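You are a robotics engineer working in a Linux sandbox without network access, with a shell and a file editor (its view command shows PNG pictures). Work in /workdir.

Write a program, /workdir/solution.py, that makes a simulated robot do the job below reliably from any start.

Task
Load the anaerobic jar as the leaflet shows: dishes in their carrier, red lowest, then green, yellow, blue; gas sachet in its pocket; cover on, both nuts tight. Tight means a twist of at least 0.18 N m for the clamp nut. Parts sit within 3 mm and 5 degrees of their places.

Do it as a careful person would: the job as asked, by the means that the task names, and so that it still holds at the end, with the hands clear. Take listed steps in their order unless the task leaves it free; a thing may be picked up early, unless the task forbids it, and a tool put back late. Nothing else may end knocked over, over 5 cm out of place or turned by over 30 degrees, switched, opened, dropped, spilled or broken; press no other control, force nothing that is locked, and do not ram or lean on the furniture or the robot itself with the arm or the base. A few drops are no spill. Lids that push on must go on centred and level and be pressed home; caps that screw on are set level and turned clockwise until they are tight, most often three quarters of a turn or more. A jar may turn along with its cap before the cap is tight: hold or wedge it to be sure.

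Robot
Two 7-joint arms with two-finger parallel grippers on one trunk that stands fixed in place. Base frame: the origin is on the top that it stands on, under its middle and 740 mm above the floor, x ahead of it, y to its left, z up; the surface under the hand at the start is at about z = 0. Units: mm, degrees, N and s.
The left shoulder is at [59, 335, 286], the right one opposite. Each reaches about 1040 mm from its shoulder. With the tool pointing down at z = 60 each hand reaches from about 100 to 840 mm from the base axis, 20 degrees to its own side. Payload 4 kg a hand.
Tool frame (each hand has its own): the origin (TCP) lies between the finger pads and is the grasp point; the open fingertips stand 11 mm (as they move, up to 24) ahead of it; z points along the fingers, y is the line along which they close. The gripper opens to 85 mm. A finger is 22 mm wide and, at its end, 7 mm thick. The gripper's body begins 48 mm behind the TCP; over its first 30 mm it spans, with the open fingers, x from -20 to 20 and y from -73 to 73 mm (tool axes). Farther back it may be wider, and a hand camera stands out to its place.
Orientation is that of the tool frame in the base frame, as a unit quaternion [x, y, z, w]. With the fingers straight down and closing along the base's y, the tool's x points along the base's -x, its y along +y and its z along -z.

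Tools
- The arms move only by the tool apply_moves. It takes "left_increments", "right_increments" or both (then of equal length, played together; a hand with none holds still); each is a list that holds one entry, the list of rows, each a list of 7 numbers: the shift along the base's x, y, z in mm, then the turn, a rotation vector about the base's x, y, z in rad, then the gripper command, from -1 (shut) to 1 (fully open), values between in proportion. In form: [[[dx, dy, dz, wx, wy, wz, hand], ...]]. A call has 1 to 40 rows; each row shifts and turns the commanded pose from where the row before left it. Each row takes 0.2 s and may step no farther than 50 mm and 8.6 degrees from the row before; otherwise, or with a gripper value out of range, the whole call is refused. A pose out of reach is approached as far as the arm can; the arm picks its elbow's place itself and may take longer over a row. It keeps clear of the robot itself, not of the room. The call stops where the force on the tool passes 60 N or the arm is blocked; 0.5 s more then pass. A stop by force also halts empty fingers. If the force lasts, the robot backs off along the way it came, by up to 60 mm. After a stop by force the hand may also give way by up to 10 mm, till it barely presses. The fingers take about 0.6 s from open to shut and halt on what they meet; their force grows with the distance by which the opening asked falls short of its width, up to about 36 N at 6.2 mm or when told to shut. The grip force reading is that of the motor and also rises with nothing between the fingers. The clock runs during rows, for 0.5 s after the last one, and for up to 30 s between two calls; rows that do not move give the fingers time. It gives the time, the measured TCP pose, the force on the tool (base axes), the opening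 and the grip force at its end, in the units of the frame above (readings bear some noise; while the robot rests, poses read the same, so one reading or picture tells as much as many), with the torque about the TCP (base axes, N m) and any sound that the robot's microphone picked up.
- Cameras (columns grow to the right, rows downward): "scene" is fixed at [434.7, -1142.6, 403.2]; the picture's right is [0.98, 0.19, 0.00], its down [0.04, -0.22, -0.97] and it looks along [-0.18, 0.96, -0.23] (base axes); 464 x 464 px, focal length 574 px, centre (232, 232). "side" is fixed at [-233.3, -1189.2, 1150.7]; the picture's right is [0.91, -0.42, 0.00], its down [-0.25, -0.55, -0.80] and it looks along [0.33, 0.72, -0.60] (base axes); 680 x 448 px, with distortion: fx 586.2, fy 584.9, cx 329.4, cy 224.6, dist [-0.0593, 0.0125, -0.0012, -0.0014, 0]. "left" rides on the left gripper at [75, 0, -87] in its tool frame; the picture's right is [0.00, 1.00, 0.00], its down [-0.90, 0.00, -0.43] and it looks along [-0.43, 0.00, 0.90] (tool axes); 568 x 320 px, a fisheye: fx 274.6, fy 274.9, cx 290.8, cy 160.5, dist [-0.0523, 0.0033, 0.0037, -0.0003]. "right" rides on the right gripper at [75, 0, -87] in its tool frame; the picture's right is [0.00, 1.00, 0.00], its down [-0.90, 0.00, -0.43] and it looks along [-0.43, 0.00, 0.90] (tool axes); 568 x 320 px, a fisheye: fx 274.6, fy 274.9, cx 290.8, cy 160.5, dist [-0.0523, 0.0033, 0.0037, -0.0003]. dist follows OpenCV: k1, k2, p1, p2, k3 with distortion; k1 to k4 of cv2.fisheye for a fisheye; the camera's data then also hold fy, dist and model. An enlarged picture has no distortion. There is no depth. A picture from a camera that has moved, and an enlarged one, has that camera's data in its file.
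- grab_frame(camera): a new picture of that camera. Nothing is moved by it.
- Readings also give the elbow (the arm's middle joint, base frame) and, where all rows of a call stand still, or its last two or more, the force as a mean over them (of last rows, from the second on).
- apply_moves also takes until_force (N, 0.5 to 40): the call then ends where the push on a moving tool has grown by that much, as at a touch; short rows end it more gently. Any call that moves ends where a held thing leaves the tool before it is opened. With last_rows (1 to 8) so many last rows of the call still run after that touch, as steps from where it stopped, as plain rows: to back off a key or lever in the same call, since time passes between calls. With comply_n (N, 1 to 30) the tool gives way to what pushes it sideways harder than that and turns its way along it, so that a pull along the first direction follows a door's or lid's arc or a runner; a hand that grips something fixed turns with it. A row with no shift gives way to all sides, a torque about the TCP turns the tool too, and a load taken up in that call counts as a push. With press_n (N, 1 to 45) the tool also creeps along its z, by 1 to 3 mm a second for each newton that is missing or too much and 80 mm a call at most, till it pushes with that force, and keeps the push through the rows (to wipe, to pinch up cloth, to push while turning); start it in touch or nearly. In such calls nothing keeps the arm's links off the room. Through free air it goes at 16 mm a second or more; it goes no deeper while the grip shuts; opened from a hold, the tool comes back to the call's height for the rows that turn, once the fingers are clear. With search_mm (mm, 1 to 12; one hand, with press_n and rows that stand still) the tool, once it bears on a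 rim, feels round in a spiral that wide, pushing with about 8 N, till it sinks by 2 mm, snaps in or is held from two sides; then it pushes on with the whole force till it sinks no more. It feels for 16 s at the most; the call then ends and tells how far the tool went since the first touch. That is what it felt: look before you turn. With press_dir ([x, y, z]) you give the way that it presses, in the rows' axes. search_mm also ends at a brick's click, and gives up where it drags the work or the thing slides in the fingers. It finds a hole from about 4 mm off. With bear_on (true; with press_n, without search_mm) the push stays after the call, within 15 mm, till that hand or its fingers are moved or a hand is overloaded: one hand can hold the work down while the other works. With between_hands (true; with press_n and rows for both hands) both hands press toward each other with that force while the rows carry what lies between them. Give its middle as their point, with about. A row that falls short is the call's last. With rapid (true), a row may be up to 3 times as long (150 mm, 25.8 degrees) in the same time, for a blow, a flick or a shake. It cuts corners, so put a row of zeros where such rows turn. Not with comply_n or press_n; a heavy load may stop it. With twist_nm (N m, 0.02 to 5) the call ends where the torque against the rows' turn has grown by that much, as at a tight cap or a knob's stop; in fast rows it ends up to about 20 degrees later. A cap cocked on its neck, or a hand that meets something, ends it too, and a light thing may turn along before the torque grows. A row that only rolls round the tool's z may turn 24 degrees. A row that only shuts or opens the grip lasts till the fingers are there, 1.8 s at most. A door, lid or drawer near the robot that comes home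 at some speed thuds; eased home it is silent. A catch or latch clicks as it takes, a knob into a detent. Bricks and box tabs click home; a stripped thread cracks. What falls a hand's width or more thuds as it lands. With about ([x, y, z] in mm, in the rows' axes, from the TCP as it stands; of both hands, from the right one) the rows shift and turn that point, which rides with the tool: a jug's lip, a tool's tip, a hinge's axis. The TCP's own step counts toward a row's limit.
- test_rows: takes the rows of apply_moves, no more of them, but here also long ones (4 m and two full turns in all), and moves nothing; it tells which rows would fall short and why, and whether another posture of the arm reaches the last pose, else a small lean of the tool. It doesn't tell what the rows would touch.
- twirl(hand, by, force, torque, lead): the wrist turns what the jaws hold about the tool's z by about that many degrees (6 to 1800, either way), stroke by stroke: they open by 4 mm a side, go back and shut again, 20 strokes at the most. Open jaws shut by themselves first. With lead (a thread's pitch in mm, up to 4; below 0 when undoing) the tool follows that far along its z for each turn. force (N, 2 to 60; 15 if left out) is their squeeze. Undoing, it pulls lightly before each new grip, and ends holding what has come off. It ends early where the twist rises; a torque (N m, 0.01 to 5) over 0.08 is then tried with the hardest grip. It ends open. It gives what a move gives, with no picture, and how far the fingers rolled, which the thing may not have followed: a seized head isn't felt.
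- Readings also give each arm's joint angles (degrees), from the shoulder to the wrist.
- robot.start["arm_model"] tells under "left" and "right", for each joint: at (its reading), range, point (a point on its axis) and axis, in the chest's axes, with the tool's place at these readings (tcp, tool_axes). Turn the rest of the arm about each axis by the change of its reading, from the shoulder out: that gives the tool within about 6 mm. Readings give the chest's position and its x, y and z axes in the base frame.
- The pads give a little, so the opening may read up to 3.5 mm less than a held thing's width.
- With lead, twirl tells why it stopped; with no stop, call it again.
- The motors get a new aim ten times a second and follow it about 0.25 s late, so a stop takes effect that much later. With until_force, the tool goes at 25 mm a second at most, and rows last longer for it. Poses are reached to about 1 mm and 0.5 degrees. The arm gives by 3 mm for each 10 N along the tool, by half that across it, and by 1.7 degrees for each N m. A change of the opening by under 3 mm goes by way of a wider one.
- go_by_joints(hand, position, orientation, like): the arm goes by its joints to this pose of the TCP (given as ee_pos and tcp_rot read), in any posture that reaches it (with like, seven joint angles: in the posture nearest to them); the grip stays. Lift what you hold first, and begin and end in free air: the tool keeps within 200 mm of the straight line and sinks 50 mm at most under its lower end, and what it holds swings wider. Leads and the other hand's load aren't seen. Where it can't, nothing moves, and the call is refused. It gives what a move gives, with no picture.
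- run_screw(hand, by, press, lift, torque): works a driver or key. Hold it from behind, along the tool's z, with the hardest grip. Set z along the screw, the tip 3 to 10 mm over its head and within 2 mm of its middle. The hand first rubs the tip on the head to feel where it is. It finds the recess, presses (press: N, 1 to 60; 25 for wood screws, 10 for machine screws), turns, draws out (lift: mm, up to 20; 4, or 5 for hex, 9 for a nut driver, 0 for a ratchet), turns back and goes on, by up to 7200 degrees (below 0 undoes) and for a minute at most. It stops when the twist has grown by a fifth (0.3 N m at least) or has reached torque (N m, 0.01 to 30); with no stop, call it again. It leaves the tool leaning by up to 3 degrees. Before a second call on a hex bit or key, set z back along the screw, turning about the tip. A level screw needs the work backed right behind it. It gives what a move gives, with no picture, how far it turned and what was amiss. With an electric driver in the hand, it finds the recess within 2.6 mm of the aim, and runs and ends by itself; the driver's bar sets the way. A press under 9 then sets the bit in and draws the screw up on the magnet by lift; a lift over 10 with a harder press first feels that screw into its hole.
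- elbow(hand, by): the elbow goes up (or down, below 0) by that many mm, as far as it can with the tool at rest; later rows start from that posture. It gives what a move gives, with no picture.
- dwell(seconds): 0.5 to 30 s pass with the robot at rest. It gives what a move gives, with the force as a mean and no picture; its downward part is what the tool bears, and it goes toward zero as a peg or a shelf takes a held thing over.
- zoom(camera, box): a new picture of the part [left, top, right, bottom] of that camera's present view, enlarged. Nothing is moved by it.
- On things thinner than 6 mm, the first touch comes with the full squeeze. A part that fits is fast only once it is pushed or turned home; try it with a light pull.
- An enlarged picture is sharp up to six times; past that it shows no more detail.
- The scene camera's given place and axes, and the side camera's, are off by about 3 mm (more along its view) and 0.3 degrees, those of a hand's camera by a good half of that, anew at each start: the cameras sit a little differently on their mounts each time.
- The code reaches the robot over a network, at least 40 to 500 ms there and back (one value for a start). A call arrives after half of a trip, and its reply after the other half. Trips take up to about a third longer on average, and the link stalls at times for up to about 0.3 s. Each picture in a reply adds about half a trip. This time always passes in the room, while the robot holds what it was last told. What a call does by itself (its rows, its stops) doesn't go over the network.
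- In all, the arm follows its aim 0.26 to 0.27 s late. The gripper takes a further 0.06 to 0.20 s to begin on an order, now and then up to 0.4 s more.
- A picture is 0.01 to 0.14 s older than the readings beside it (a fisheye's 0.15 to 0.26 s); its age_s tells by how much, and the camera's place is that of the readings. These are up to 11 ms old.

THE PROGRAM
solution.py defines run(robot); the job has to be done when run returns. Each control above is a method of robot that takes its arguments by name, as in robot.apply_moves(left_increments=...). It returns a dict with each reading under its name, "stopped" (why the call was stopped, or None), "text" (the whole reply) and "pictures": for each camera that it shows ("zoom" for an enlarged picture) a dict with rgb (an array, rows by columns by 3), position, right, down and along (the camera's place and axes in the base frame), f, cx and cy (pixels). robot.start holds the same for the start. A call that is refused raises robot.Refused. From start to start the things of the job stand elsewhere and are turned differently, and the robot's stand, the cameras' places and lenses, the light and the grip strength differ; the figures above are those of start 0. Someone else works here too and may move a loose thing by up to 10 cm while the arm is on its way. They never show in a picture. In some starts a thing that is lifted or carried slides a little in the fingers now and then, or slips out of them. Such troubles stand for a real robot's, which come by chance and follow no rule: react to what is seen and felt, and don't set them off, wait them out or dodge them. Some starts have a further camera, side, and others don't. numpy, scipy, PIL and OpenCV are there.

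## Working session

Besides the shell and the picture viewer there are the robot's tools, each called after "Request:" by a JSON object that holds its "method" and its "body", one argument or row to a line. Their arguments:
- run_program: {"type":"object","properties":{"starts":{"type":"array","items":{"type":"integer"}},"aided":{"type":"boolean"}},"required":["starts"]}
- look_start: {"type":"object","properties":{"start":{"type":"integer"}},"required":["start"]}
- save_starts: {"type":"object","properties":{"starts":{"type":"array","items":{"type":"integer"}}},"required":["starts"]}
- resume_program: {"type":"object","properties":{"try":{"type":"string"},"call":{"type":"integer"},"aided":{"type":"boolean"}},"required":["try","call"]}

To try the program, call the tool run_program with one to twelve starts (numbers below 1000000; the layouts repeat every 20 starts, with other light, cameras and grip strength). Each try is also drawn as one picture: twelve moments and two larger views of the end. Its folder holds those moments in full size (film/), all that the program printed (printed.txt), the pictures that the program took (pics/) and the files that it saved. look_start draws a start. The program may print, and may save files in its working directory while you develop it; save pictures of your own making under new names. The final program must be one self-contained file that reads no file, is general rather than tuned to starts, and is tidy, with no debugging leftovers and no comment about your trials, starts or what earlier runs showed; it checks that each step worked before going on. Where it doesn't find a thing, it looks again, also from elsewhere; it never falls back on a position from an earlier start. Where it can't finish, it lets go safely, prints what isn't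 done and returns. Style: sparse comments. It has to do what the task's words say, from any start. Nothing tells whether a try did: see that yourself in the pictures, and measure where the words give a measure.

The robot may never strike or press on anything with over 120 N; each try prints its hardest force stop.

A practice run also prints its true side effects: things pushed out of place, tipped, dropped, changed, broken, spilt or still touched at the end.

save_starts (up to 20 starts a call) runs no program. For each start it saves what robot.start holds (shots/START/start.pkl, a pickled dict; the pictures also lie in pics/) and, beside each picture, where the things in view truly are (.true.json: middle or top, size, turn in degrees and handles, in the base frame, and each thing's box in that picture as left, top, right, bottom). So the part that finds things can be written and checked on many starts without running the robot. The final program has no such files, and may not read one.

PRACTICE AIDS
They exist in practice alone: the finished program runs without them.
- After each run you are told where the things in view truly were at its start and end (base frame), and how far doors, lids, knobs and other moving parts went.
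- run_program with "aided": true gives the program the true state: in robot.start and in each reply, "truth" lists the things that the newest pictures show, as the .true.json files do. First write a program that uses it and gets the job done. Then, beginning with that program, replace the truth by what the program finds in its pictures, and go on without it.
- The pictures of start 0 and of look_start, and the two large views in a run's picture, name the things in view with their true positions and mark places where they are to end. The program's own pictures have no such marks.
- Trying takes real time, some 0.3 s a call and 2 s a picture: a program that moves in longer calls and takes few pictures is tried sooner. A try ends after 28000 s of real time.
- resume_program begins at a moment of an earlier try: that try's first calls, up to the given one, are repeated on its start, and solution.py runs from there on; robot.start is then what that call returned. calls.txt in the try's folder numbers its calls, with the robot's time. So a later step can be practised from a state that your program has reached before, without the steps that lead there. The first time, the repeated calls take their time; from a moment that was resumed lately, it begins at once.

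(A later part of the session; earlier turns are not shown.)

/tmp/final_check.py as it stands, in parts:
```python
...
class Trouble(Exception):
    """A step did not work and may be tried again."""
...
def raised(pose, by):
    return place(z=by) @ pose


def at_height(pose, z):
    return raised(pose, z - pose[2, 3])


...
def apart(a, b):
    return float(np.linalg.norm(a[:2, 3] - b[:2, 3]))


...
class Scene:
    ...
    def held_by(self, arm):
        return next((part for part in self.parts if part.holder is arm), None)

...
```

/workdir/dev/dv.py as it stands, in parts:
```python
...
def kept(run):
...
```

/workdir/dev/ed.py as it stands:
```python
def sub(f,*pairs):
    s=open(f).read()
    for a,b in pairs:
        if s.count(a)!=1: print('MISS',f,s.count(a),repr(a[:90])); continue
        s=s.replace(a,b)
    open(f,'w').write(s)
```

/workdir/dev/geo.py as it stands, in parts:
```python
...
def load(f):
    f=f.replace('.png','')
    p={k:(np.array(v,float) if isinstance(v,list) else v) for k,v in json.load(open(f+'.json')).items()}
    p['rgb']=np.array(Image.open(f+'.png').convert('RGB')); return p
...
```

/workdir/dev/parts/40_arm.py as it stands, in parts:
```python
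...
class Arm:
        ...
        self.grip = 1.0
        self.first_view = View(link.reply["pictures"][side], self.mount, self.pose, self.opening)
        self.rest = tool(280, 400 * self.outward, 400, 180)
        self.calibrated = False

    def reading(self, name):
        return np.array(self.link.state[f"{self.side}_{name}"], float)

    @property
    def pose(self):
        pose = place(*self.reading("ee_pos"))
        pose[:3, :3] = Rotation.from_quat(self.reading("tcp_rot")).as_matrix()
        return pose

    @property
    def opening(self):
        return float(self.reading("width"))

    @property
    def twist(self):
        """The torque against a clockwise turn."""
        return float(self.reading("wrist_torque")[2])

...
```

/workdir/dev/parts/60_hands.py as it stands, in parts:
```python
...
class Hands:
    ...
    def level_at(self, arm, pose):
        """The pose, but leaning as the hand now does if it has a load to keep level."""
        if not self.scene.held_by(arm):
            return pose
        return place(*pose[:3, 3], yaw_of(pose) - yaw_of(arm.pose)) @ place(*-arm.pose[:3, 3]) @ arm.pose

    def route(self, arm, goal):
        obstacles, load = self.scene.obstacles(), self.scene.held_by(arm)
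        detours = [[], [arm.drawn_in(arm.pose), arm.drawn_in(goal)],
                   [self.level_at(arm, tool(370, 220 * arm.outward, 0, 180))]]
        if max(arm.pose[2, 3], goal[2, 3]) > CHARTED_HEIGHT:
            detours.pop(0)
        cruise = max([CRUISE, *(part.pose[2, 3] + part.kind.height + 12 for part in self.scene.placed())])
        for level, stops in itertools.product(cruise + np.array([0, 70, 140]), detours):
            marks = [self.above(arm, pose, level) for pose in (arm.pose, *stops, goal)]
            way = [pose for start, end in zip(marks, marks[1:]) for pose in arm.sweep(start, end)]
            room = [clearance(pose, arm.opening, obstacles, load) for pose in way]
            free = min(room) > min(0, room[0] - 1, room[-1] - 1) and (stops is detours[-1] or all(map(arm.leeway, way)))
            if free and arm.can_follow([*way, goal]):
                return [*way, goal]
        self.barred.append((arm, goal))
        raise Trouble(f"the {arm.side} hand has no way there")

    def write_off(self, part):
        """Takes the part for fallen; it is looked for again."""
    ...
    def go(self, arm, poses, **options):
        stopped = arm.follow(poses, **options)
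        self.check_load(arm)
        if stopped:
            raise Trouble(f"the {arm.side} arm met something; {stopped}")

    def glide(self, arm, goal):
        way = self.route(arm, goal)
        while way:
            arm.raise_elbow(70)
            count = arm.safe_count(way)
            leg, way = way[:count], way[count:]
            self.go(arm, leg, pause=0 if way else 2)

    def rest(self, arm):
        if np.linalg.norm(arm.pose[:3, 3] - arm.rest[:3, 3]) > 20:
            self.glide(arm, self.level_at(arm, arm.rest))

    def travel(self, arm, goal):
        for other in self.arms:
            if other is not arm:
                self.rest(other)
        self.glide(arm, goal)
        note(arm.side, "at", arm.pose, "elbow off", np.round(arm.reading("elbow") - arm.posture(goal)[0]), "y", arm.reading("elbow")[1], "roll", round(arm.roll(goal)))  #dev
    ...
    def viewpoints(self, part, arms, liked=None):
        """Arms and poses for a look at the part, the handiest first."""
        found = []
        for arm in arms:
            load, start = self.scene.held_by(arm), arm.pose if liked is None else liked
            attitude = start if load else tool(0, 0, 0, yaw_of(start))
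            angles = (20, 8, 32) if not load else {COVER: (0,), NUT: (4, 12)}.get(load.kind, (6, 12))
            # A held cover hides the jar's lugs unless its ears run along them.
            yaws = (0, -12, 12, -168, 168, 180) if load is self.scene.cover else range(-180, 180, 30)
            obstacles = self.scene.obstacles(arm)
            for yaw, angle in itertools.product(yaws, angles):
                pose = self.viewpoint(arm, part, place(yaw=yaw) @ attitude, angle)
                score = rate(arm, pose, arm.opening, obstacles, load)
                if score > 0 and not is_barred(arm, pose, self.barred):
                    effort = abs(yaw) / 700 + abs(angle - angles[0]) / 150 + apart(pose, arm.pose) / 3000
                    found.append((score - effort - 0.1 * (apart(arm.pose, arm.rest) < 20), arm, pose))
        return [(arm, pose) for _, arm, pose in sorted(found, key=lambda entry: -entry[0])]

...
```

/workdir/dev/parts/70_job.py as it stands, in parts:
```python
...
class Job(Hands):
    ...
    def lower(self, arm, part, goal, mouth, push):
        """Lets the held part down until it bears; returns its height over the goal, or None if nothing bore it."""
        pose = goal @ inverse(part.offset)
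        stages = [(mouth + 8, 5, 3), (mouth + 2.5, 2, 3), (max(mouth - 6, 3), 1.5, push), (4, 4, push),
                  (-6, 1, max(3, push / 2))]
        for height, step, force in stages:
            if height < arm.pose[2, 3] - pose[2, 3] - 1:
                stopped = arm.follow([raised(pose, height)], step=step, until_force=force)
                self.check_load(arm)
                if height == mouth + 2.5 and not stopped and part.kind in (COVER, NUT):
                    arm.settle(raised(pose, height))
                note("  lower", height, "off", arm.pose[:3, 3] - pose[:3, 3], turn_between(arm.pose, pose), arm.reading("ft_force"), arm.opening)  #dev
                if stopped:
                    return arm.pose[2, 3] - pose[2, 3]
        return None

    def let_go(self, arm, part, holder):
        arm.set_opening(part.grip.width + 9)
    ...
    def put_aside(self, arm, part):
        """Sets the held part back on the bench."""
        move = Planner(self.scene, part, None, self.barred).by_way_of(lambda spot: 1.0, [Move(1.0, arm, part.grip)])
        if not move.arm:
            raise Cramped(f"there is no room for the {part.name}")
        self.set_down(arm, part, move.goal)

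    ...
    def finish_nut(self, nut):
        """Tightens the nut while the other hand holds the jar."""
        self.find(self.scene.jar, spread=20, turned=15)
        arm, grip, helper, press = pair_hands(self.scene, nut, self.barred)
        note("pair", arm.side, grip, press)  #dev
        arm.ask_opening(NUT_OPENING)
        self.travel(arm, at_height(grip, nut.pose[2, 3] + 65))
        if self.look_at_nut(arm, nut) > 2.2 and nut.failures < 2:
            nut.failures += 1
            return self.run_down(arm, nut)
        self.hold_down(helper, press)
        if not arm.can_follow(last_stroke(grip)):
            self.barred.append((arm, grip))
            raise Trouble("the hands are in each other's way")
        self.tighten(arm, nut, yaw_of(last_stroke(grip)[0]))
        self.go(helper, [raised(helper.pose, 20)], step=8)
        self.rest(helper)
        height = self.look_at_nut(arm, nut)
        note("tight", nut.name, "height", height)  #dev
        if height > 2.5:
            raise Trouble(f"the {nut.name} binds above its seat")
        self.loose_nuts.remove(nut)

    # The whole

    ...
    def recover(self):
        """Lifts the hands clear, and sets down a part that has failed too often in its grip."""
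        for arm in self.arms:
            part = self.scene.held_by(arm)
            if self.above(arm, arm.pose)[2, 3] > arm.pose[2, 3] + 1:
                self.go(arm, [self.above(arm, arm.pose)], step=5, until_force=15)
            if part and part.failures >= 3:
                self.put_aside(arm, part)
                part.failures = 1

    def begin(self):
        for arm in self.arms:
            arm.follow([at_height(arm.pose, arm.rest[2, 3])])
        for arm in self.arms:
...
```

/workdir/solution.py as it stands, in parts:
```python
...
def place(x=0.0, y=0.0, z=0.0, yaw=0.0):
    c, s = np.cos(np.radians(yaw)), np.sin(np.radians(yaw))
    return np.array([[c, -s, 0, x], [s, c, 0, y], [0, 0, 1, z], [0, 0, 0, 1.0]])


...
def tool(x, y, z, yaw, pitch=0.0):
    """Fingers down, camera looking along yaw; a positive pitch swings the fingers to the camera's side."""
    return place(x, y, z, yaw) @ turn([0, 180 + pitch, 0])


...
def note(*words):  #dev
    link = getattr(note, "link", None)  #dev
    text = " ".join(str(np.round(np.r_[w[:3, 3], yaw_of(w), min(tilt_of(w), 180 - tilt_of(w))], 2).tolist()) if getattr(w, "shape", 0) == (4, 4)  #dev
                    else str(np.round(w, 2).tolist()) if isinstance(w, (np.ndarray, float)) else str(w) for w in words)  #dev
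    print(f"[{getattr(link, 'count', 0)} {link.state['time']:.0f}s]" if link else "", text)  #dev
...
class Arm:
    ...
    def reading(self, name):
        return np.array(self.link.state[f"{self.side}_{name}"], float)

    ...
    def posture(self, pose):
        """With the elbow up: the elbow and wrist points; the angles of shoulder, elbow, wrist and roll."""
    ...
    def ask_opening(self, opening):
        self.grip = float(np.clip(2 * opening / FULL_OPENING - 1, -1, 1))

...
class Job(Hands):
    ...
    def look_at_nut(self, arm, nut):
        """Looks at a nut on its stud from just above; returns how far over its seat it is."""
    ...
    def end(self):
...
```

```bash
cd /workdir/runs/033_start117; tail -75 log.txt | cut -c1-230
```

```text
[598 921s] plan second nut 0.89 ('left', 0)
[600 923s]    elbow left [73.95, 48.99, -15.12] -> [12.22, 7.24, -0.06] roll -64.42
[601 928s] left at [389.2, 222.5, 74.6, 52.62, 0.11] elbow off [3.0, 7.0, -0.0] y 277.2 roll -110
[602 928s] match second nut pic 79 [391.35, 221.33, 0.0, 37.29, 0.0] share 0.97 [0.97, 0.97, 0.97, 0.15] 0 was [390.12, 222.42, 0.0, 37.44, 0.0]
[605 932s] grip at [391.7, 221.7, 30.0, 52.21, 0.11] err [0.35, 0.37, -0.1] [-0.1, -0.05, 0.08]
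[606 934s] closed 24.7 [-0.1, 0.4, -0.9] 43.3 [391.7, 221.7, 29.9, 52.62, 0.11]
[607 935s] aim second nut [-83.0, 0.0, 127.0, -30.0, 0.0] [2.75, 2.75]
[610 943s] left at [393.1, -74.9, 299.5, 172.09, 0.36] elbow off [-23.0, -16.0, -1.0] y 149.2 roll 43
[611 943s] match jar pic 80 [447.77, -85.2, 0.0, -173.56, 0.0] share 0.92 [0.92, 0.92, 0.91, 0.91] 0 was [449.07, -83.61, 0.0, -172.94, 0.0]
[613 946s] left at [466.6, -67.2, 197.4, 172.43, 0.41] elbow off [-21.0, -24.0, -2.0] y 117.9 roll 37
[614 946s] match stud pic 81 [528.74, -75.61, 127.0, 156.44, 0.0] share 0.87 [0.55, 0.69, 0.53, 0.87] 0 was [530.24, -75.9, 127.0, 156.44, 0.0]
[616 950s] left at [529.1, -75.8, 188.9, -101.2, 0.32] elbow off [-44.0, -59.0, -15.0] y 66.3 roll 120
[617 950s] in hand second nut pic 82 moved [-0.99, 0.02, 0.14] [0.05, -0.34, -6.34] share 1.0
[619 952s]   lower 19.0 off [-0.66, 0.15, 18.36] [-0.3, -0.06, 0.04] [0.5, 0.4, -0.2] 23.9
[624 956s]   lower 13.5 off [0.24, 0.65, 13.66] [0.41, 0.32, 0.04] [0.2, 1.2, -0.3] 23.9
[625 959s]    STOP apply_moves stopped in row 6 (left hand): the force on the tool changed by as much as was asked; the commanded pose now li
[625 959s]   lower 5.0 off [0.14, -0.15, 6.76] [-0.23, -0.15, 0.04] [-0.8, -0.5, -0.2] 23.9
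[625 959s] left second nut 6.76
[626 965s] first stroke [530.53, -76.62, 133.66, 3.65, 0.33] [4.2, 0.2, -0.9] [0.01, -0.04, 0.0]
[630 970s] match second nut pic 83 [530.2, -76.88, 132.73, 4.74, 0.2] share 1.0 [1.0, 1.0, 0.72, 0.71] 0 was [530.77, -76.66, 133.16, 3.76, 0.2]
[632 978s]    elbow left [-69.13, -118.33, -65.66] -> [-31.94, -45.44, -10.2] roll 120.34
[635 986s] screw 5.1 turned 240 [529.9, -76.7, 162.6, 18.89, 0.11] 26.0 [-0.3, -0.2, 3.3] [0.03, 0.12, 0.02]
[638 993s]    elbow left [-71.6, -111.24, -58.81] -> [-18.49, -21.95, -3.2] roll 120.53
[641 1000s] screw 4.4 turned 240 [530.2, -76.6, 161.9, 18.89, 0.11] 25.3 [-1.1, -0.4, 2.1] [0.16, -0.08, -0.01]
[644 1007s]    elbow left [-68.48, -101.94, -47.28] -> [-20.8, -25.53, -5.6] roll 119.9
[647 1013s] screw 3.7 turned 240 [530.1, -76.5, 160.6, 19.34, 0.26] 25.0 [-0.5, -1.0, 0.3] [0.13, 0.03, 0.02]
[650 1021s]    elbow left [-74.39, -115.45, -62.23] -> [-29.01, -38.75, -10.37] roll 119.8
[653 1028s] screw 3.1 turned 240 [531.7, -76.6, 160.3, 19.23, 0.26] 25.8 [2.8, 1.4, 0.5] [0.01, -0.08, -0.01]
[656 1035s]    elbow left [-73.29, -103.72, -54.87] -> [-30.3, -40.8, -4.51] roll 119.64
[659 1042s] screw 2.4 turned 240 [531.4, -76.7, 158.8, 18.75, 0.34] 25.1 [2.8, -0.4, -0.1] [0.27, -0.05, 0.05]
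[662 1050s]    elbow left [-70.88, -108.9, -54.93] -> [-4.54, -7.34, -0.05] roll 120.04
[665 1056s] screw 1.7 turned 240 [532.5, -76.6, 158.4, 19.0, 0.34] 24.6 [3.6, 0.5, 1.4] [0.12, 0.02, 0.02]
[668 1064s]    elbow left [-71.47, -110.31, -60.63] -> [-22.41, -30.8, -2.33] roll 119.97
[671 1070s] screw 1.1 turned 240 [531.6, -76.3, 158.0, 18.89, 0.51] 26.1 [2.8, -0.8, -0.6] [-0.03, 0.09, 0.01]
[674 1078s]    elbow left [-73.45, -115.02, -63.5] -> [-34.01, -41.18, -9.39] roll 119.59
[677 1084s]    STOP apply_moves stopped in row 20 (left hand): the torque grew by the amount asked; the commanded pose is now the measured one
[677 1084s] screw 0.4 turned 238 [531.6, -77.5, 158.4, 21.32, 0.46] 24.7 [3.0, 0.7, -0.5] [0.11, -0.04, -0.05]
[681 1089s]    elbow left [52.62, 47.5, -12.82] -> [4.57, 4.02, -1.31] roll -117.06
[682 1092s] left at [428.4, -93.8, 299.3, 21.79, 0.16] elbow off [8.0, 4.0, 1.0] y 148.0 roll -109
[683 1092s] match jar pic 84 [449.96, -84.92, 0.0, -175.36, 0.0] share 0.86 [0.86, 0.85, 0.52, 0.25] 0 was [447.77, -85.2, 0.0, -173.56, 0.0]
[683 1092s] pair_hands [0.75, 0.87, 0.68]
[683 1092s] pair right [366.83, -91.45, 157.1, -60.0, 0.0] [510.55, -86.07, 153.15, -145.41, 35.0]
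[696 1116s] right at [365.2, -91.7, 192.0, -60.1, 0.11] elbow off [9.0, -10.0, 1.0] y -258.6 roll 82
[698 1118s] match first nut pic 85 [367.09, -91.79, 127.65, 49.61, 0.0] share 1.0 [1.0, 0.99, 0.99, 0.68] 0 was [366.83, -91.45, 127.51, 43.91, 0.0]
[705 1132s]    STOP apply_moves stopped in row 6 (left hand): the force on the tool changed by as much as was asked; the commanded pose now li
[706 1134s] hold [511.2, -85.8, 153.9, -145.52, 35.28] [0.65, 0.27, 0.75] [-2.5, 3.9, 15.4]
[711 1139s] screw 0.6 turned 3 [367.3, -91.0, 157.8, -18.64, 0.23] 25.5 [0.3, -0.9, 2.2] [0.0, 0.0, 0.04]
[712 1140s] screw 0.6 turned 4 [367.3, -91.0, 157.7, -22.96, 0.34] 25.2 [0.1, -0.6, 3.2] [-0.07, 0.03, 0.17]
[713 1142s] screw 0.6 turned 4 [367.3, -91.1, 157.7, -26.82, 0.41] 24.8 [0.1, 2.1, 3.2] [0.1, 0.02, 0.07]
[714 1142s] screw 0.6 turned 4 [367.1, -91.0, 157.6, -31.32, 0.16] 24.6 [0.1, 1.6, 2.2] [0.0, 0.04, 0.11]
[715 1144s] screw 0.6 turned 3 [367.3, -91.1, 157.5, -34.55, 0.23] 23.8 [0.3, 0.7, 4.6] [-0.1, -0.02, 0.36]
[724 1158s] match first nut pic 86 [367.52, -91.37, 127.79, -42.4, 0.0] share 1.0 [1.0, 1.0, 1.0, 0.67] 0 was [367.09, -91.79, 127.6, -49.55, 0.0]
[724 1158s] tight first nut height 0.79
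[726 1160s]    elbow right [44.38, -56.86, -8.71] -> [28.32, -31.42, -1.63] roll 106.56
[727 1162s] right at [432.8, -71.9, 300.8, -35.28, 0.26] elbow off [24.0, -33.0, -3.0] y -279.3 roll 110
[728 1162s] match jar pic 87 [450.76, -84.86, 0.0, -175.73, 0.0] share 0.8 [0.8, 0.8, 0.49, 0.56] 0 was [449.96, -84.92, 0.0, -175.36, 0.0]
[728 1162s] pair_hands [0.89, 0.86, 0.88]
[728 1162s] pair left [533.45, -79.65, 157.1, 150.0, 0.0] [389.11, -69.48, 153.15, -25.77, 35.0]
[740 1186s] left at [533.8, -80.1, 193.4, 149.87, 0.41] elbow off [1.0, -4.0, -1.0] y 117.8 roll 11
[742 1187s] match second nut pic 88 [532.32, -78.58, 128.19, 4.31, 0.0] share 1.0 [1.0, 1.0, 0.72, 0.72] 0 was [533.45, -79.65, 127.41, 4.15, 0.0]
[748 1201s]    STOP apply_moves stopped in row 6 (right hand): the force on the tool changed by as much as was asked; the commanded pose now l
[749 1203s] hold [389.9, -68.9, 153.7, -25.72, 35.46] [0.79, 0.58, 0.55] [-2.5, -2.9, 16.4]
[754 1208s] screw 1.2 turned 3 [531.5, -78.6, 159.1, -168.75, 0.16] 25.6 [0.5, -0.8, 0.6] [0.08, 0.03, 0.12]
[755 1209s] screw 1.2 turned 4 [531.4, -78.4, 159.1, -172.78, 0.11] 25.6 [0.8, -2.7, 0.5] [0.04, -0.01, 0.12]
[756 1210s] screw 1.2 turned 4 [531.5, -78.3, 159.1, -176.68, 0.11] 25.6 [0.2, -3.3, -0.7] [0.11, 0.02, 0.17]
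[757 1211s] screw 1.1 turned 4 [531.5, -78.1, 159.1, 179.31, 0.0] 25.6 [0.5, -3.7, -0.9] [0.07, 0.07, 0.26]
[758 1212s] screw 1.1 turned 4 [531.4, -77.9, 159.1, 175.64, 0.11] 25.6 [-0.3, -2.5, 0.9] [0.09, -0.01, 0.22]
[759 1214s] screw 1.1 turned 4 [531.4, -77.9, 159.0, 171.62, 0.0] 25.6 [-0.7, -0.5, 0.0] [-0.05, 0.07, 0.33]
Trying again: the right hand has no way there.
Trying again: the right hand has no way there.
Trying again: the right hand has no way there.
Trying again: the right hand has no way there.
[791 1234s]    elbow left [-14.35, 128.12, -15.7] -> [-4.65, 10.27, 0.42] roll -18.26
[798 1247s]    elbow right [-17.55, -86.6, -2.25] -> [-12.47, -39.49, -3.95] roll 17.66
Not done: the second nut is not tight.
```

View /workdir/runs/033_start117/film.png

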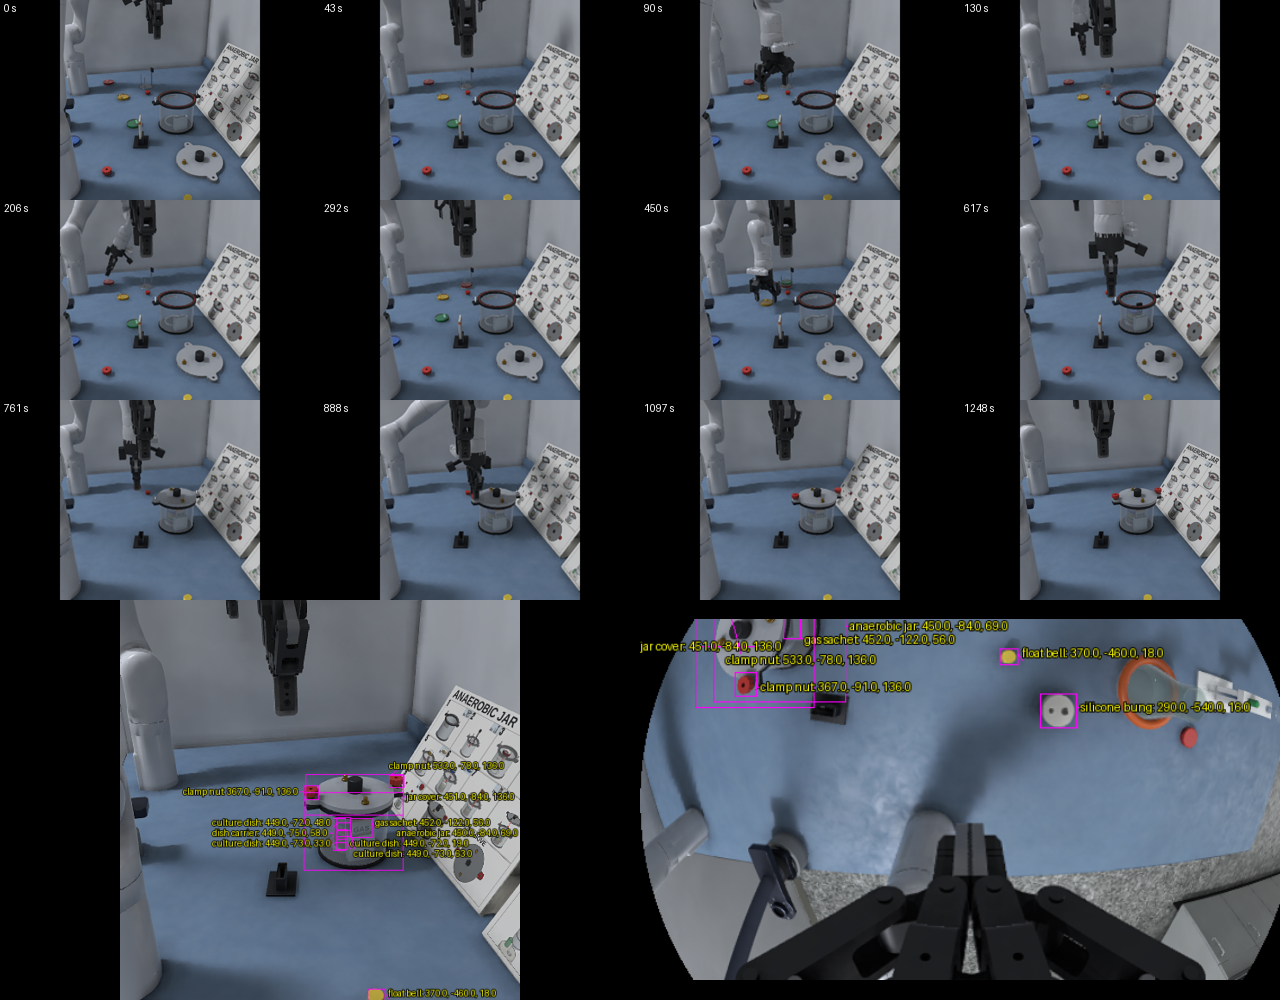

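```bash
cd /workdir/runs/033_start117; ls; sed -n '755,800p' calls.txt | cut -c1-420; grep -n "Trying\|green" log.txt | head -30 | cut -c1-220
```

```text
calls.txt
film
film.png
kept.pkl
log.txt
pics
printed.txt
solution.py
755 1209.3 s apply_moves
756 1210.4 s apply_moves
757 1211.4 s apply_moves
758 1212.5 s apply_moves
759 1213.5 s apply_moves
760 1214.5 s apply_moves
761 1215.8 s apply_moves
762 1216.1 s test_rows
763 1216.3 s test_rows
764 1216.5 s test_rows
765 1216.7 s test_rows
766 1216.8 s test_rows
767 1217.0 s test_rows
768 1218.5 s apply_moves
769 1219.3 s apply_moves
770 1219.8 s test_rows
771 1220.0 s test_rows
772 1220.2 s test_rows
773 1220.4 s test_rows
774 1220.5 s test_rows
775 1220.7 s test_rows
776 1221.2 s test_rows
777 1221.4 s test_rows
778 1221.6 s test_rows
779 1221.8 s test_rows
780 1222.0 s test_rows
781 1222.2 s test_rows
782 1222.3 s test_rows
783 1222.5 s test_rows
784 1222.7 s test_rows
785 1222.9 s test_rows
786 1223.0 s test_rows
787 1223.2 s test_rows
788 1223.4 s test_rows
789 1228.2 s apply_moves
790 1230.7 s apply_moves
791 1233.5 s elbow
792 1234.7 s apply_moves
793 1235.0 s test_rows
794 1238.8 s apply_moves
795 1241.2 s apply_moves
796 1243.6 s apply_moves
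797 1245.1 s apply_moves
798 1246.8 s elbow
799 1248.0 s apply_moves
14:[62 78s] guesses green dish [(0.96, [291.0, -48.0])]
26:[71 90s] match green dish pic 11 [288.32, -47.79, -3.38, 89.76, 0.0] share 1.0 [0.68, 1.0, 0.68, 0.68] 0 was [291.0, -48.0, 0.0, 0.0, 0.0]
92:[192 267s] plan green dish 0.85 ('left', 0)
94:[196 276s] match green dish pic 31 [292.02, -32.25, 0.0, 84.74, 0.0] share 0.06 [0.0, 0.01, 0.01, 0.06] 0 was [288.32, -47.79, 0.0, 89.76, 0.0]
97:[200 282s] match green dish pic 32 [300.76, -14.91, 0.0, 104.76, 0.0] share 0.02 [0.0, 0.02, 0.02, 0.01] 0 was [288.32, -47.79, 0.0, 89.76, 0.0]
99:[203 285s] match green dish pic 33 [269.1, -38.48, 0.0, 104.76, 0.0] share 0.02 [0.0, 0.0, 0.0, 0.02] 0 was [288.32, -47.79, 0.0, 89.76, 0.0]
100:Trying again: the green dish is not where it was expected.
113:[256 346s] guesses green dish [(0.92, [249.0, 9.0])]
121:[260 353s] match green dish pic 42 [246.87, 7.72, 0.0, 92.32, 0.0] share 1.0 [0.68, 1.0, 0.48, 0.68] 0 was [249.0, 9.0, 0.0, 0.0, 0.0]
122:[260 353s] plan green dish 0.85 ('left', 0)
125:[275 379s] match green dish pic 43 [246.95, 8.3, 0.0, 92.21, 0.0] share 0.99 [0.99, 0.99, 0.99, 0.99] 0 was [246.87, 7.72, 0.0, 92.32, 0.0]
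128:[280 386s] aim green dish [0.0, 0.0, 18.0, -0.0, 0.0] [2.67]
132:[288 399s] in hand green dish pic 45 moved [-0.22, 0.21, -0.35] [-0.08, 0.45, 0.19] share 0.86
139:[295 411s] left green dish 0.45
141:[299 416s] match green dish pic 46 [402.8, 319.74, 18.0, -78.81, 0.0] share 0.81 [0.81, 0.81, 0.42, 0.48] 0 was [401.51, 319.69, 18.0, -79.05, 0.0]
142:[299 416s] seated green dish [0.21, 1.28, 0.0, 0.24, 0.0]
392:Trying again: the right hand has no way there.
393:Trying again: the right hand has no way there.
394:Trying again: the right hand has no way there.
395:Trying again: the right hand has no way there.
```

```bash
cd /workdir/dev; cat devrun.py; cat two_test.py; grep -n "" ../runs/033_start104/log.txt | grep -B12 -A22 "Trying" | cut -c1-220
```

```text
KEPT=[]
def keep(view,part,pose,share):
    import pickle
    KEPT.append(dict(index=view.index,name=part.name,mount=view.mount.copy(),tool=view.tool,prior=part.pose,pose=pose,share=share,clear=np.packbits(view.clear),held=isinstance(part.holder,Arm),holder=getattr(part.holder,'name',None)))
    pickle.dump(KEPT,open('kept.pkl','wb'))
    for t in note.link.reply.get('truth') or []:
        if part.name.split()[-1] in t['name'] and 'leaflet' not in t['name'] and np.linalg.norm(np.subtract(t['centre'],carry(pose,[0,0,part.kind.height/2])))<12:
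            note('    truth',t['centre'],t['yaw'],t['tilt'],t['foot_top_z'])
_run=run
def run(robot):
    import sys,traceback
    out=sys.stdout; sys.stdout=open('log.txt','w',buffering=1); np.set_printoptions(suppress=True,linewidth=200)
    try: _run(robot)
    except Exception: traceback.print_exc(file=sys.stdout)
    sys.stdout=out
    for l in open('log.txt'):
        if not l.startswith('['): print(l.rstrip()[:160])
def run(robot):
    import sys,traceback,pickle
    sys.stdout=open('log.txt','w',buffering=1); np.set_printoptions(suppress=True,linewidth=200,precision=2)
    job=Job(robot); L,R=job.arms
    try:
        job.begin()
        for (cx,cy),heading in (((380,-60),90),((380,-60),0),((380,-60),180),((400,150),135),((330,-150),45),((380,100),0)):
            d=83*np.array([np.cos(np.radians(heading)),np.sin(np.radians(heading))])
            poses=[]
            for arm,s in ((L,1),(R,-1)):
                at=np.array([cx,cy])+s*d
                opts=[tool(*at,240,np.degrees(np.arctan2(s*d[1],s*d[0]))+o) for o in (0,30,-30,60,-60,90,-90)]
                poses.append(next(p for p in opts if abs(arm.roll(p))<70))
            for arm,p in zip((L,R),poses):
                arm.ask_opening(36)
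                way=arm.sweep(arm.pose,at_height(p,300))+[p]
                ok=arm.can_follow(way); txt=job.link.reply['text'][:400]
                st=arm.follow(way,pause=2)
                note(cx,cy,heading,arm.side,ok,st,arm.pose,'want',p,'elbow off',np.linalg.norm(arm.reading('elbow')-arm.posture(p)[0]),'' if ok else txt)
            for arm in (L,R):
                for by in (45,-90,45):
                    a=arm.pose; st=arm.spin(by,23); note('   spin',arm.side,by,st,arm.pose[:3,3]-a[:3,3],turn_between(a,arm.pose))
            for arm in (R,L):
                arm.follow([at_height(arm.pose,300)]+arm.sweep(at_height(arm.pose,300),arm.rest))
        # tracking
        arm=L; arm.follow(arm.sweep(arm.pose,tool(300,-70,260,170)),pause=2); base=arm.pose[:3,3].copy(); cmd=np.zeros(3); rng=np.random.default_rng(0)
        for k in range(24):
            step=rng.normal(size=3)*(0 if k%6==5 else (0.5,1,3,0.3,10)[k%6]); cmd+=step
            arm.play([[*map(float,step),0,0,0,arm.grip]]); note('track',step,'err',arm.pose[:3,3]-base-cmd)
        for k in range(6):
            arm.spin(200*(-1)**k*(0.5 if k==0 else 1),23.5); e=arm.pose[:3,3]-base-cmd; arm.play(arm.still(2)); note('roll err',e,arm.pose[:3,3]-base-cmd,arm.reading('ft_force'),arm.reading('wrist_torque'))
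        print(job.link.reply['text'])
    except Exception: traceback.print_exc(file=sys.stdout)
86:[194 292s] match carrier pic 30 [134.48, 144.24, 0.0, -59.37, 0.0] share 0.88 [0.88, 0.88, 0.58, 0.44] 0 was [133.92, 144.05, 0.0, -59.11, 0.0]
87:[194 292s] match red dish pic 30 [134.94, 144.56, 3.0, -59.32, 0.0] share 0.94 [0.93, 0.93, 0.62, 0.94] 0 was [134.48, 144.24, 3.0, -59.37, 0.0]
88:[194 292s] seated red dish [-0.04, 0.56, 0.0, 0.04, 0.0]
89:[194 292s] plan green dish -1.0 None
90:[194 292s] detour 0.75 ('left', 0) [300.0, -20.0, 0.0, 0.0, 0.0]
91:[200 304s]    elbow right [-7.27, -84.08, -4.26] -> [-9.74, -50.29, -2.93] roll 14.45
92:[206 314s] left at [444.3, 294.7, 68.6, 132.46, 0.26] elbow off [-1.0, -2.0, -0.0] y 309.0 roll -42
93:[207 314s] match green dish pic 31 [447.68, 291.99, 0.0, 42.43, 0.0] share 0.97 [0.97, 0.97, 0.97, 0.33] 0 was [449.63, 291.49, 0.0, 42.44, 0.0]
94:[210 318s] grip at [444.2, 296.5, 23.1, 132.35, 0.26] err [0.57, 0.08, -0.69] [-0.2, -0.16, 0.08]
95:[211 320s] closed 56.5 [0.1, 0.0, -0.7] 20.7 [444.3, 296.0, 23.2, 132.35, 0.16]
96:[214 325s]    STOP apply_moves stopped in row 14 (left hand): the held thing left the tool; the commanded pose is now the measured one
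97:[214 325s]    SOUND heard thud
98:Trying again: the green dish slipped out of the fingers.
99:[218 332s] left at [320.6, 329.5, 398.8, 89.68, 0.16] elbow off [-0.0, 13.0, -2.0] y 343.2 roll -90
100:[225 339s] left at [409.5, 350.5, 400.1, 179.66, 0.0] elbow off [0.0, 1.0, -0.0] y 333.7 roll -3
101:[229 344s] left at [430.5, 119.9, 400.5, 179.66, 0.26] elbow off [11.0, 13.0, -3.0] y 287.6 roll 30
102:[234 350s] left at [430.0, 189.8, 400.6, -89.92, 0.26] elbow off [-1.0, -3.0, -2.0] y 298.7 roll 111
103:[247 366s] right at [319.6, -330.0, 400.8, -90.16, 0.26] elbow off [2.0, -49.0, -4.0] y -378.8 roll 90
104:[255 374s] right at [410.0, -349.7, 400.0, -180.0, 0.41] elbow off [1.0, 13.0, -2.0] y -318.8 roll 3
105:[259 379s] right at [429.1, -119.9, 400.8, 179.77, 0.32] elbow off [-14.0, 26.0, -1.0] y -248.7 roll -30
106:[263 384s] right at [429.7, -190.8, 400.7, 89.84, 0.11] elbow off [-12.0, 45.0, -1.0] y -256.4 roll -111
107:[264 384s] guesses jar [(0.95, [444.0, 69.0]), (0.12, [687.0, -495.0]), (0.11, [573.0, 48.0]), (0.1, [411.0, 66.0]), (0.1, [603.0, -507.0])]
108:[264 384s] guesses cover [(0.99, [426.0, -162.0]), (0.07, [657.0, 96.0]), (0.03, [693.0, 282.0]), (0.03, [615.0, -48.0])]
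109:[264 384s] guesses green dish [(0.91, [447.0, 273.0]), (0.91, [447.0, 273.0]), (0.91, [447.0, 273.0])]
110:[264 384s] guesses yellow dish [(0.98, [321.0, 360.0]), (0.21, [369.0, -366.0])]
111:[264 384s] guesses blue dish [(0.88, [162.0, -24.0])]
112:[264 384s] guesses first nut [(1.04, [267.0, 87.0]), (0.25, [357.0, 159.0]), (0.23, [375.0, 123.0]), (0.22, [360.0, 15.0]), (0.1, [354.0, 90.0])]
113:[264 384s] guesses second nut [(1.04, [312.0, 150.0]), (0.25, [357.0, 159.0]), (0.23, [375.0, 123.0]), (0.22, [360.0, 15.0]), (0.1, [354.0, 90.0])]
114:[264 384s] guesses carrier [(0.67, [141.0, 144.0]), (0.07, [519.0, 156.0]), (0.06, [357.0, 6.0]), (0.05, [360.0, 48.0]), (0.05, [516.0, -9.0])]
115:[264 384s] guesses sachet stand [(1.04, [210.0, -177.0]), (0.06, [342.0, -540.0])]
116:[269 394s]    elbow right [-6.86, -114.91, -10.08] -> [-8.6, -87.34, -6.97] roll 6.64
117:[271 396s]    elbow right [-14.27, -110.38, -13.15] -> [-14.23, -82.08, -5.44] roll 17.7
118:[276 403s] left at [463.7, 273.1, 175.5, 179.89, 0.36] elbow off [-4.0, -28.0, -1.0] y 279.6 roll 8
119:[277 403s] match green dish pic 40 [446.24, 274.1, 0.0, 17.97, 0.0] share 0.95 [0.95, 0.95, 0.42, 0.63, 0.14, 0.35, 0.35, 0.13, 0.42, 0.35, 0.36, 0.33] 0 was [447.0, 273.0, 0.0, 0.0, 0.0]
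120:[277 403s] plan green dish -1.0 None
```

```bash
cd /workdir/dev; cat > /tmp/e.py <<'EOF'
from ed import sub
sub('parts/40_arm.py',
('''    @property
    def twist(self):
''','''    @property
    def is_resting(self):
        return np.linalg.norm(self.pose[:3, 3] - self.rest[:3, 3]) < 20

    @property
    def twist(self):
'''))
sub('parts/60_hands.py',
('''    def route(self, arm, goal):
''','''    def route(self, arm, goal):
        """Poses that lead to the goal clear of the things and of the other arm, or None."""
'''),
('''        self.barred.append((arm, goal))
        raise Trouble(f"the {arm.side} hand has no way there")

''','''        return None

'''),
('''        way = self.route(arm, goal)
        while way:
''','''        way = self.route(arm, goal)
        if not way:
            self.barred.append((arm, goal))
            raise Trouble(f"the {arm.side} hand has no way there")
        while way:
'''),
('''        if np.linalg.norm(arm.pose[:3, 3] - arm.rest[:3, 3]) > 20:
            self.glide(arm, self.level_at(arm, arm.rest))

    def travel(self, arm, goal):
        for other in self.arms:
            if other is not arm:
                self.rest(other)
''','''        if not arm.is_resting:
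            self.glide(arm, self.level_at(arm, arm.rest))

    def make_way(self, arm):
        """Takes the other arm to rest, after this one if that stands in its way."""
        other = next(other for other in self.arms if other is not arm)
        if not (arm.is_resting or other.is_resting or self.route(other, self.level_at(other, other.rest))):
            self.rest(arm)
        self.rest(other)

    def travel(self, arm, goal):
        self.make_way(arm)
'''),
('''0.1 * (apart(arm.pose, arm.rest) < 20), arm, pose))''','''0.1 * arm.is_resting, arm, pose))'''))
sub('parts/70_job.py',
('''        self.travel(arm, at_height(grip, nut.pose[2, 3] + 65))
        if self.look_at_nut''','''        lookout = at_height(grip, nut.pose[2, 3] + 65)
        self.travel(arm, lookout)
        if self.look_at_nut'''),
('''        self.go(helper, [raised(helper.pose, 20)], step=8)
        self.rest(helper)
''','''        self.go(helper, [raised(helper.pose, 20)], step=8)
        self.go(arm, [raised(arm.pose, 25), lookout], step=8)
'''),
('''        self.loose_nuts.remove(nut)
''','''        self.loose_nuts.remove(nut)
        self.make_way(arm)
'''),
('''        for arm in self.arms:
            for _ in range(3):
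                try:
                    self.recover()
                    if self.scene.held_by(arm):
                        self.put_aside(arm, self.scene.held_by(arm))
                    self.rest(arm)
                    break
                except Trouble as trouble:
                    print(f"While clearing away: {trouble}.")
''','''        for arm in self.arms * 3:
            try:
                self.recover()
                if self.scene.held_by(arm):
                    self.put_aside(arm, self.scene.held_by(arm))
                self.make_way(arm)
            except Trouble as trouble:
                print(f"While clearing away: {trouble}.")
'''))
EOF
PYTHONPATH=. python3 /tmp/e.py; cat nut_test2.py | head -30; sed -n '/def rest/,/def viewpoint(/p' parts/60_hands.py; grep -n "\[74[0-9] \|\[75[0-3] " ../runs/033_start117/log.txt | cut -c1-150; python3 - <<'EOF'
import pickle
K=pickle.load(open('/workdir/runs/033_start117/kept.pkl','rb'))
for k in K[-5:]: print(k['index'],k['name'],k['mount'].round(2).tolist())
EOF
```

```text
def run(robot):
    import sys,traceback,pickle
    sys.stdout=open('log.txt','w',buffering=1); np.set_printoptions(suppress=True,linewidth=200)
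    now=dict(robot.start)
    class R:
        start=pickle.load(open('/workdir/shots/3/start.pkl','rb'))
        def __getattr__(s,n): return getattr(robot,n)
    job=Job(R()); job.link.state.update(now); arm=job.arms[1]; arm.grip=-0.1
    def rep(t):
        r=job.link.reply
        note(t,arm.pose,'q7',arm.reading('joint angles')[6],arm.opening,arm.reading('ft_force'),arm.reading('wrist_torque'),{k:v for k,v in r.items() if ('allow' in k or 'mean' in k) and 'right' in k})
    def roll(by,step,grip,dz=0):
        n=int(np.ceil(abs(by)/step)); return [[0,0,dz/n,0,0,-np.radians(by/n),grip]]*n
    try:
        rep('start')
        r=job.link.call('elbow',hand='right',by=200); rep('elbow'); print(arm.reading('elbow'),arm.posture(arm.pose))
        x,y,z=429.9,-18.6,164.5
        arm.follow([tool(x,y,z,yaw_of(arm.pose))],step=3); rep('down')
        q7=arm.reading('joint angles')[6]
        arm.play(roll(-30*round((q7+105)/30),23.9,arm.grip)); rep('back')
        for k in range(10):
            arm.set_opening(0); rep('shut')
            st=None
            if k<5: st=arm.play(roll(210,23.9,-1,-0.58),twist_nm=0.1); rep('turned'); turned=210
            else:
                turned=0
                while turned<210 and not st:
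                    st=arm.play(roll(15,5,-1,-0.04)+arm.still(2)); turned+=15; rep('  step')
                    if abs(arm.reading('wrist_torque')[2])>0.33: st='tight'
            if st: break
    def rest(self, arm):
        if not arm.is_resting:
            self.glide(arm, self.level_at(arm, arm.rest))

    def make_way(self, arm):
        """Takes the other arm to rest, after this one if that stands in its way."""
        other = next(other for other in self.arms if other is not arm)
        if not (arm.is_resting or other.is_resting or self.route(other, self.level_at(other, other.rest))):
            self.rest(arm)
        self.rest(other)

    def travel(self, arm, goal):
        self.make_way(arm)
        self.glide(arm, goal)
        note(arm.side, "at", arm.pose, "elbow off", np.round(arm.reading("elbow") - arm.posture(goal)[0]), "y", arm.reading("elbow")[1], "roll", round(arm.roll(goal)))  #dev
        if np.linalg.norm(arm.pose[:3, 3] - goal[:3, 3]) > 8 or np.linalg.norm(turn_between(arm.pose, goal)) > 4:
            self.barred.append((arm, goal))
            raise Trouble(f"the {arm.side} arm fell short")

    def viewpoint(self, arm, part, attitude, angle):
382:[740 1186s] left at [533.8, -80.1, 193.4, 149.87, 0.41] elbow off [1.0, -4.0, -1.0] y 117.8 roll 11
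383:[742 1187s] match second nut pic 88 [532.32, -78.58, 128.19, 4.31, 0.0] share 1.0 [1.0, 1.0, 0.72, 0.72] 0 was [533.45, -79.65, 127.41, 4.15, 0.0]
384:[748 1201s]    STOP apply_moves stopped in row 6 (right hand): the force on the tool changed by as much as was asked; the commanded pose now l
385:[749 1203s] hold [389.9, -68.9, 153.7, -25.72, 35.46] [0.79, 0.58, 0.55] [-2.5, -2.9, 16.4]
84 jar [1.07, 0.84, -1.11, 0.37, 0.03, 0.01]
85 first nut [-0.62, 2.83, -2.62, 0.24, 0.01, 0.02]
86 first nut [-0.62, 2.83, -2.62, 0.24, 0.01, 0.02]
87 jar [-0.62, 2.83, -2.62, 0.24, 0.01, 0.02]
88 second nut [1.07, 0.84, -1.11, 0.37, 0.03, 0.01]
```

```bash
cd /workdir/dev; cat > exit_test.py <<'EOF'
def run(robot):
    import sys,traceback,pickle
    sys.stdout=open('log.txt','w',buffering=1); np.set_printoptions(suppress=True,linewidth=200,precision=1)
    now=dict(robot.start)
    class R:
        start=pickle.load(open('/workdir/shots/17/start.pkl','rb'))
        def __getattr__(s,n): return getattr(robot,n)
    job=Job(R()); job.link.state.update(now); L,Rt=job.arms; s=job.scene
    L.ask_opening(36); Rt.ask_opening(0); L.mount[:]=[1.07,0.84,-1.11,0.37,0.03,0.01]; Rt.mount[:]=[-0.62,2.83,-2.62,0.24,0.01,0.02]
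    s.jar.offset=place(450.76,-84.86,0,-175.73); s.stand.offset=place(299,-164,0,-103)
    for p,b in s.berths.items(): p.holder,p.offset,p.seated=b.receiver,b.seats[0].copy(),True
    s.nuts[1].offset=place(-83,0,127.8)
    call=job.link.call
    def spy(name,**k):
        r=call(name,**k)
        if name=='test_rows': print('   TEST',len(next(iter(k.values()))[0]),r['text'][:600].replace('\n',' | '))
        return r
    job.link.call=spy
    try:
        for a in job.arms: note(a.side,a.pose,a.reading('joint angles'),a.reading('elbow'),a.posture(a.pose))
        note('helper',job.route(Rt,Rt.rest) is not None); note('worker',job.route(L,L.rest) is not None)
        lookout=tool(533.45,-79.65,192.4,150)
        job.go(L,[raised(L.pose,25),lookout],step=8)
        for a in job.arms: note(a.side,a.pose,a.reading('joint angles'),a.reading('elbow'),a.posture(a.pose))
        note('helper',job.route(Rt,Rt.rest) is not None); note('worker',job.route(L,L.rest) is not None)
        note('height',job.look_at_nut(L,s.nuts[1]))
        job.make_way(L); job.end()
        for a in job.arms: note(a.side,a.pose)
    except Exception: traceback.print_exc(file=sys.stdout)
EOF
cat parts/*.py devrun.py exit_test.py > ../solution.py
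```

```text
(no output)
```

Request:
{"method": "resume_program", "body": {
  "try": "033_start117",
  "call": 761
}}

```text
start 117: the program ran to its end; ended at 1245 s after 35 calls; force stops 0; side effects: none; picture: runs/034_start117/film.png
truly, at the start (base frame, mm): anaerobic jar middle [449.0, -83.0, 69.0], turned -173.0 degrees; dish carrier middle [404.0, 321.0, 50.0], turned -78.0 degrees; culture dish middle [208.0, 411.0, 8.0], turned -125.0 degrees; culture dish middle [288.0, -47.0, 8.0], turned 90.0 degrees; culture dish middle [268.0, 205.0, 8.0], turned -89.0 degrees; culture dish middle [62.0, -112.0, 8.0], turned -34.0 degrees; gas sachet middle [299.0, -164.0, 53.0], turned -103.0 degrees; jar cover middle [461.0, -306.0, 18.0], turned -83.0 degrees; clamp nut middle [391.0, 221.0, 9.0], turned -22.0 degrees; clamp nut middle [178.0, -295.0, 9.0], turned 102.0 degrees; sachet stand middle [299.0, -164.0, 15.0], turned -103.0 degrees; jar leaflet middle [682.0, -107.0, 133.0], turned -88.0 degrees
truly, at the end (base frame, mm): anaerobic jar middle [450.0, -84.0, 69.0], turned -176.0 degrees; dish carrier middle [449.0, -75.0, 58.0], turned -175.0 degrees; culture dish middle [449.0, -72.0, 19.0], turned -175.0 degrees; culture dish middle [449.0, -73.0, 33.0], turned -175.0 degrees; culture dish middle [449.0, -72.0, 48.0], turned -176.0 degrees; culture dish middle [449.0, -73.0, 63.0], turned -175.0 degrees; gas sachet middle [452.0, -122.0, 56.0], turned 4.0 degrees; jar cover middle [451.0, -84.0, 136.0], turned 4.0 degrees; clamp nut middle [533.0, -78.0, 136.0], turned 161.0 degrees; clamp nut middle [367.0, -91.0, 136.0], turned -12.0 degrees; float bell middle [370.0, -460.0, 18.0], turned -90.0 degrees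; silicone bung middle [290.0, -540.0, 16.0], turned -90.0 degrees
```

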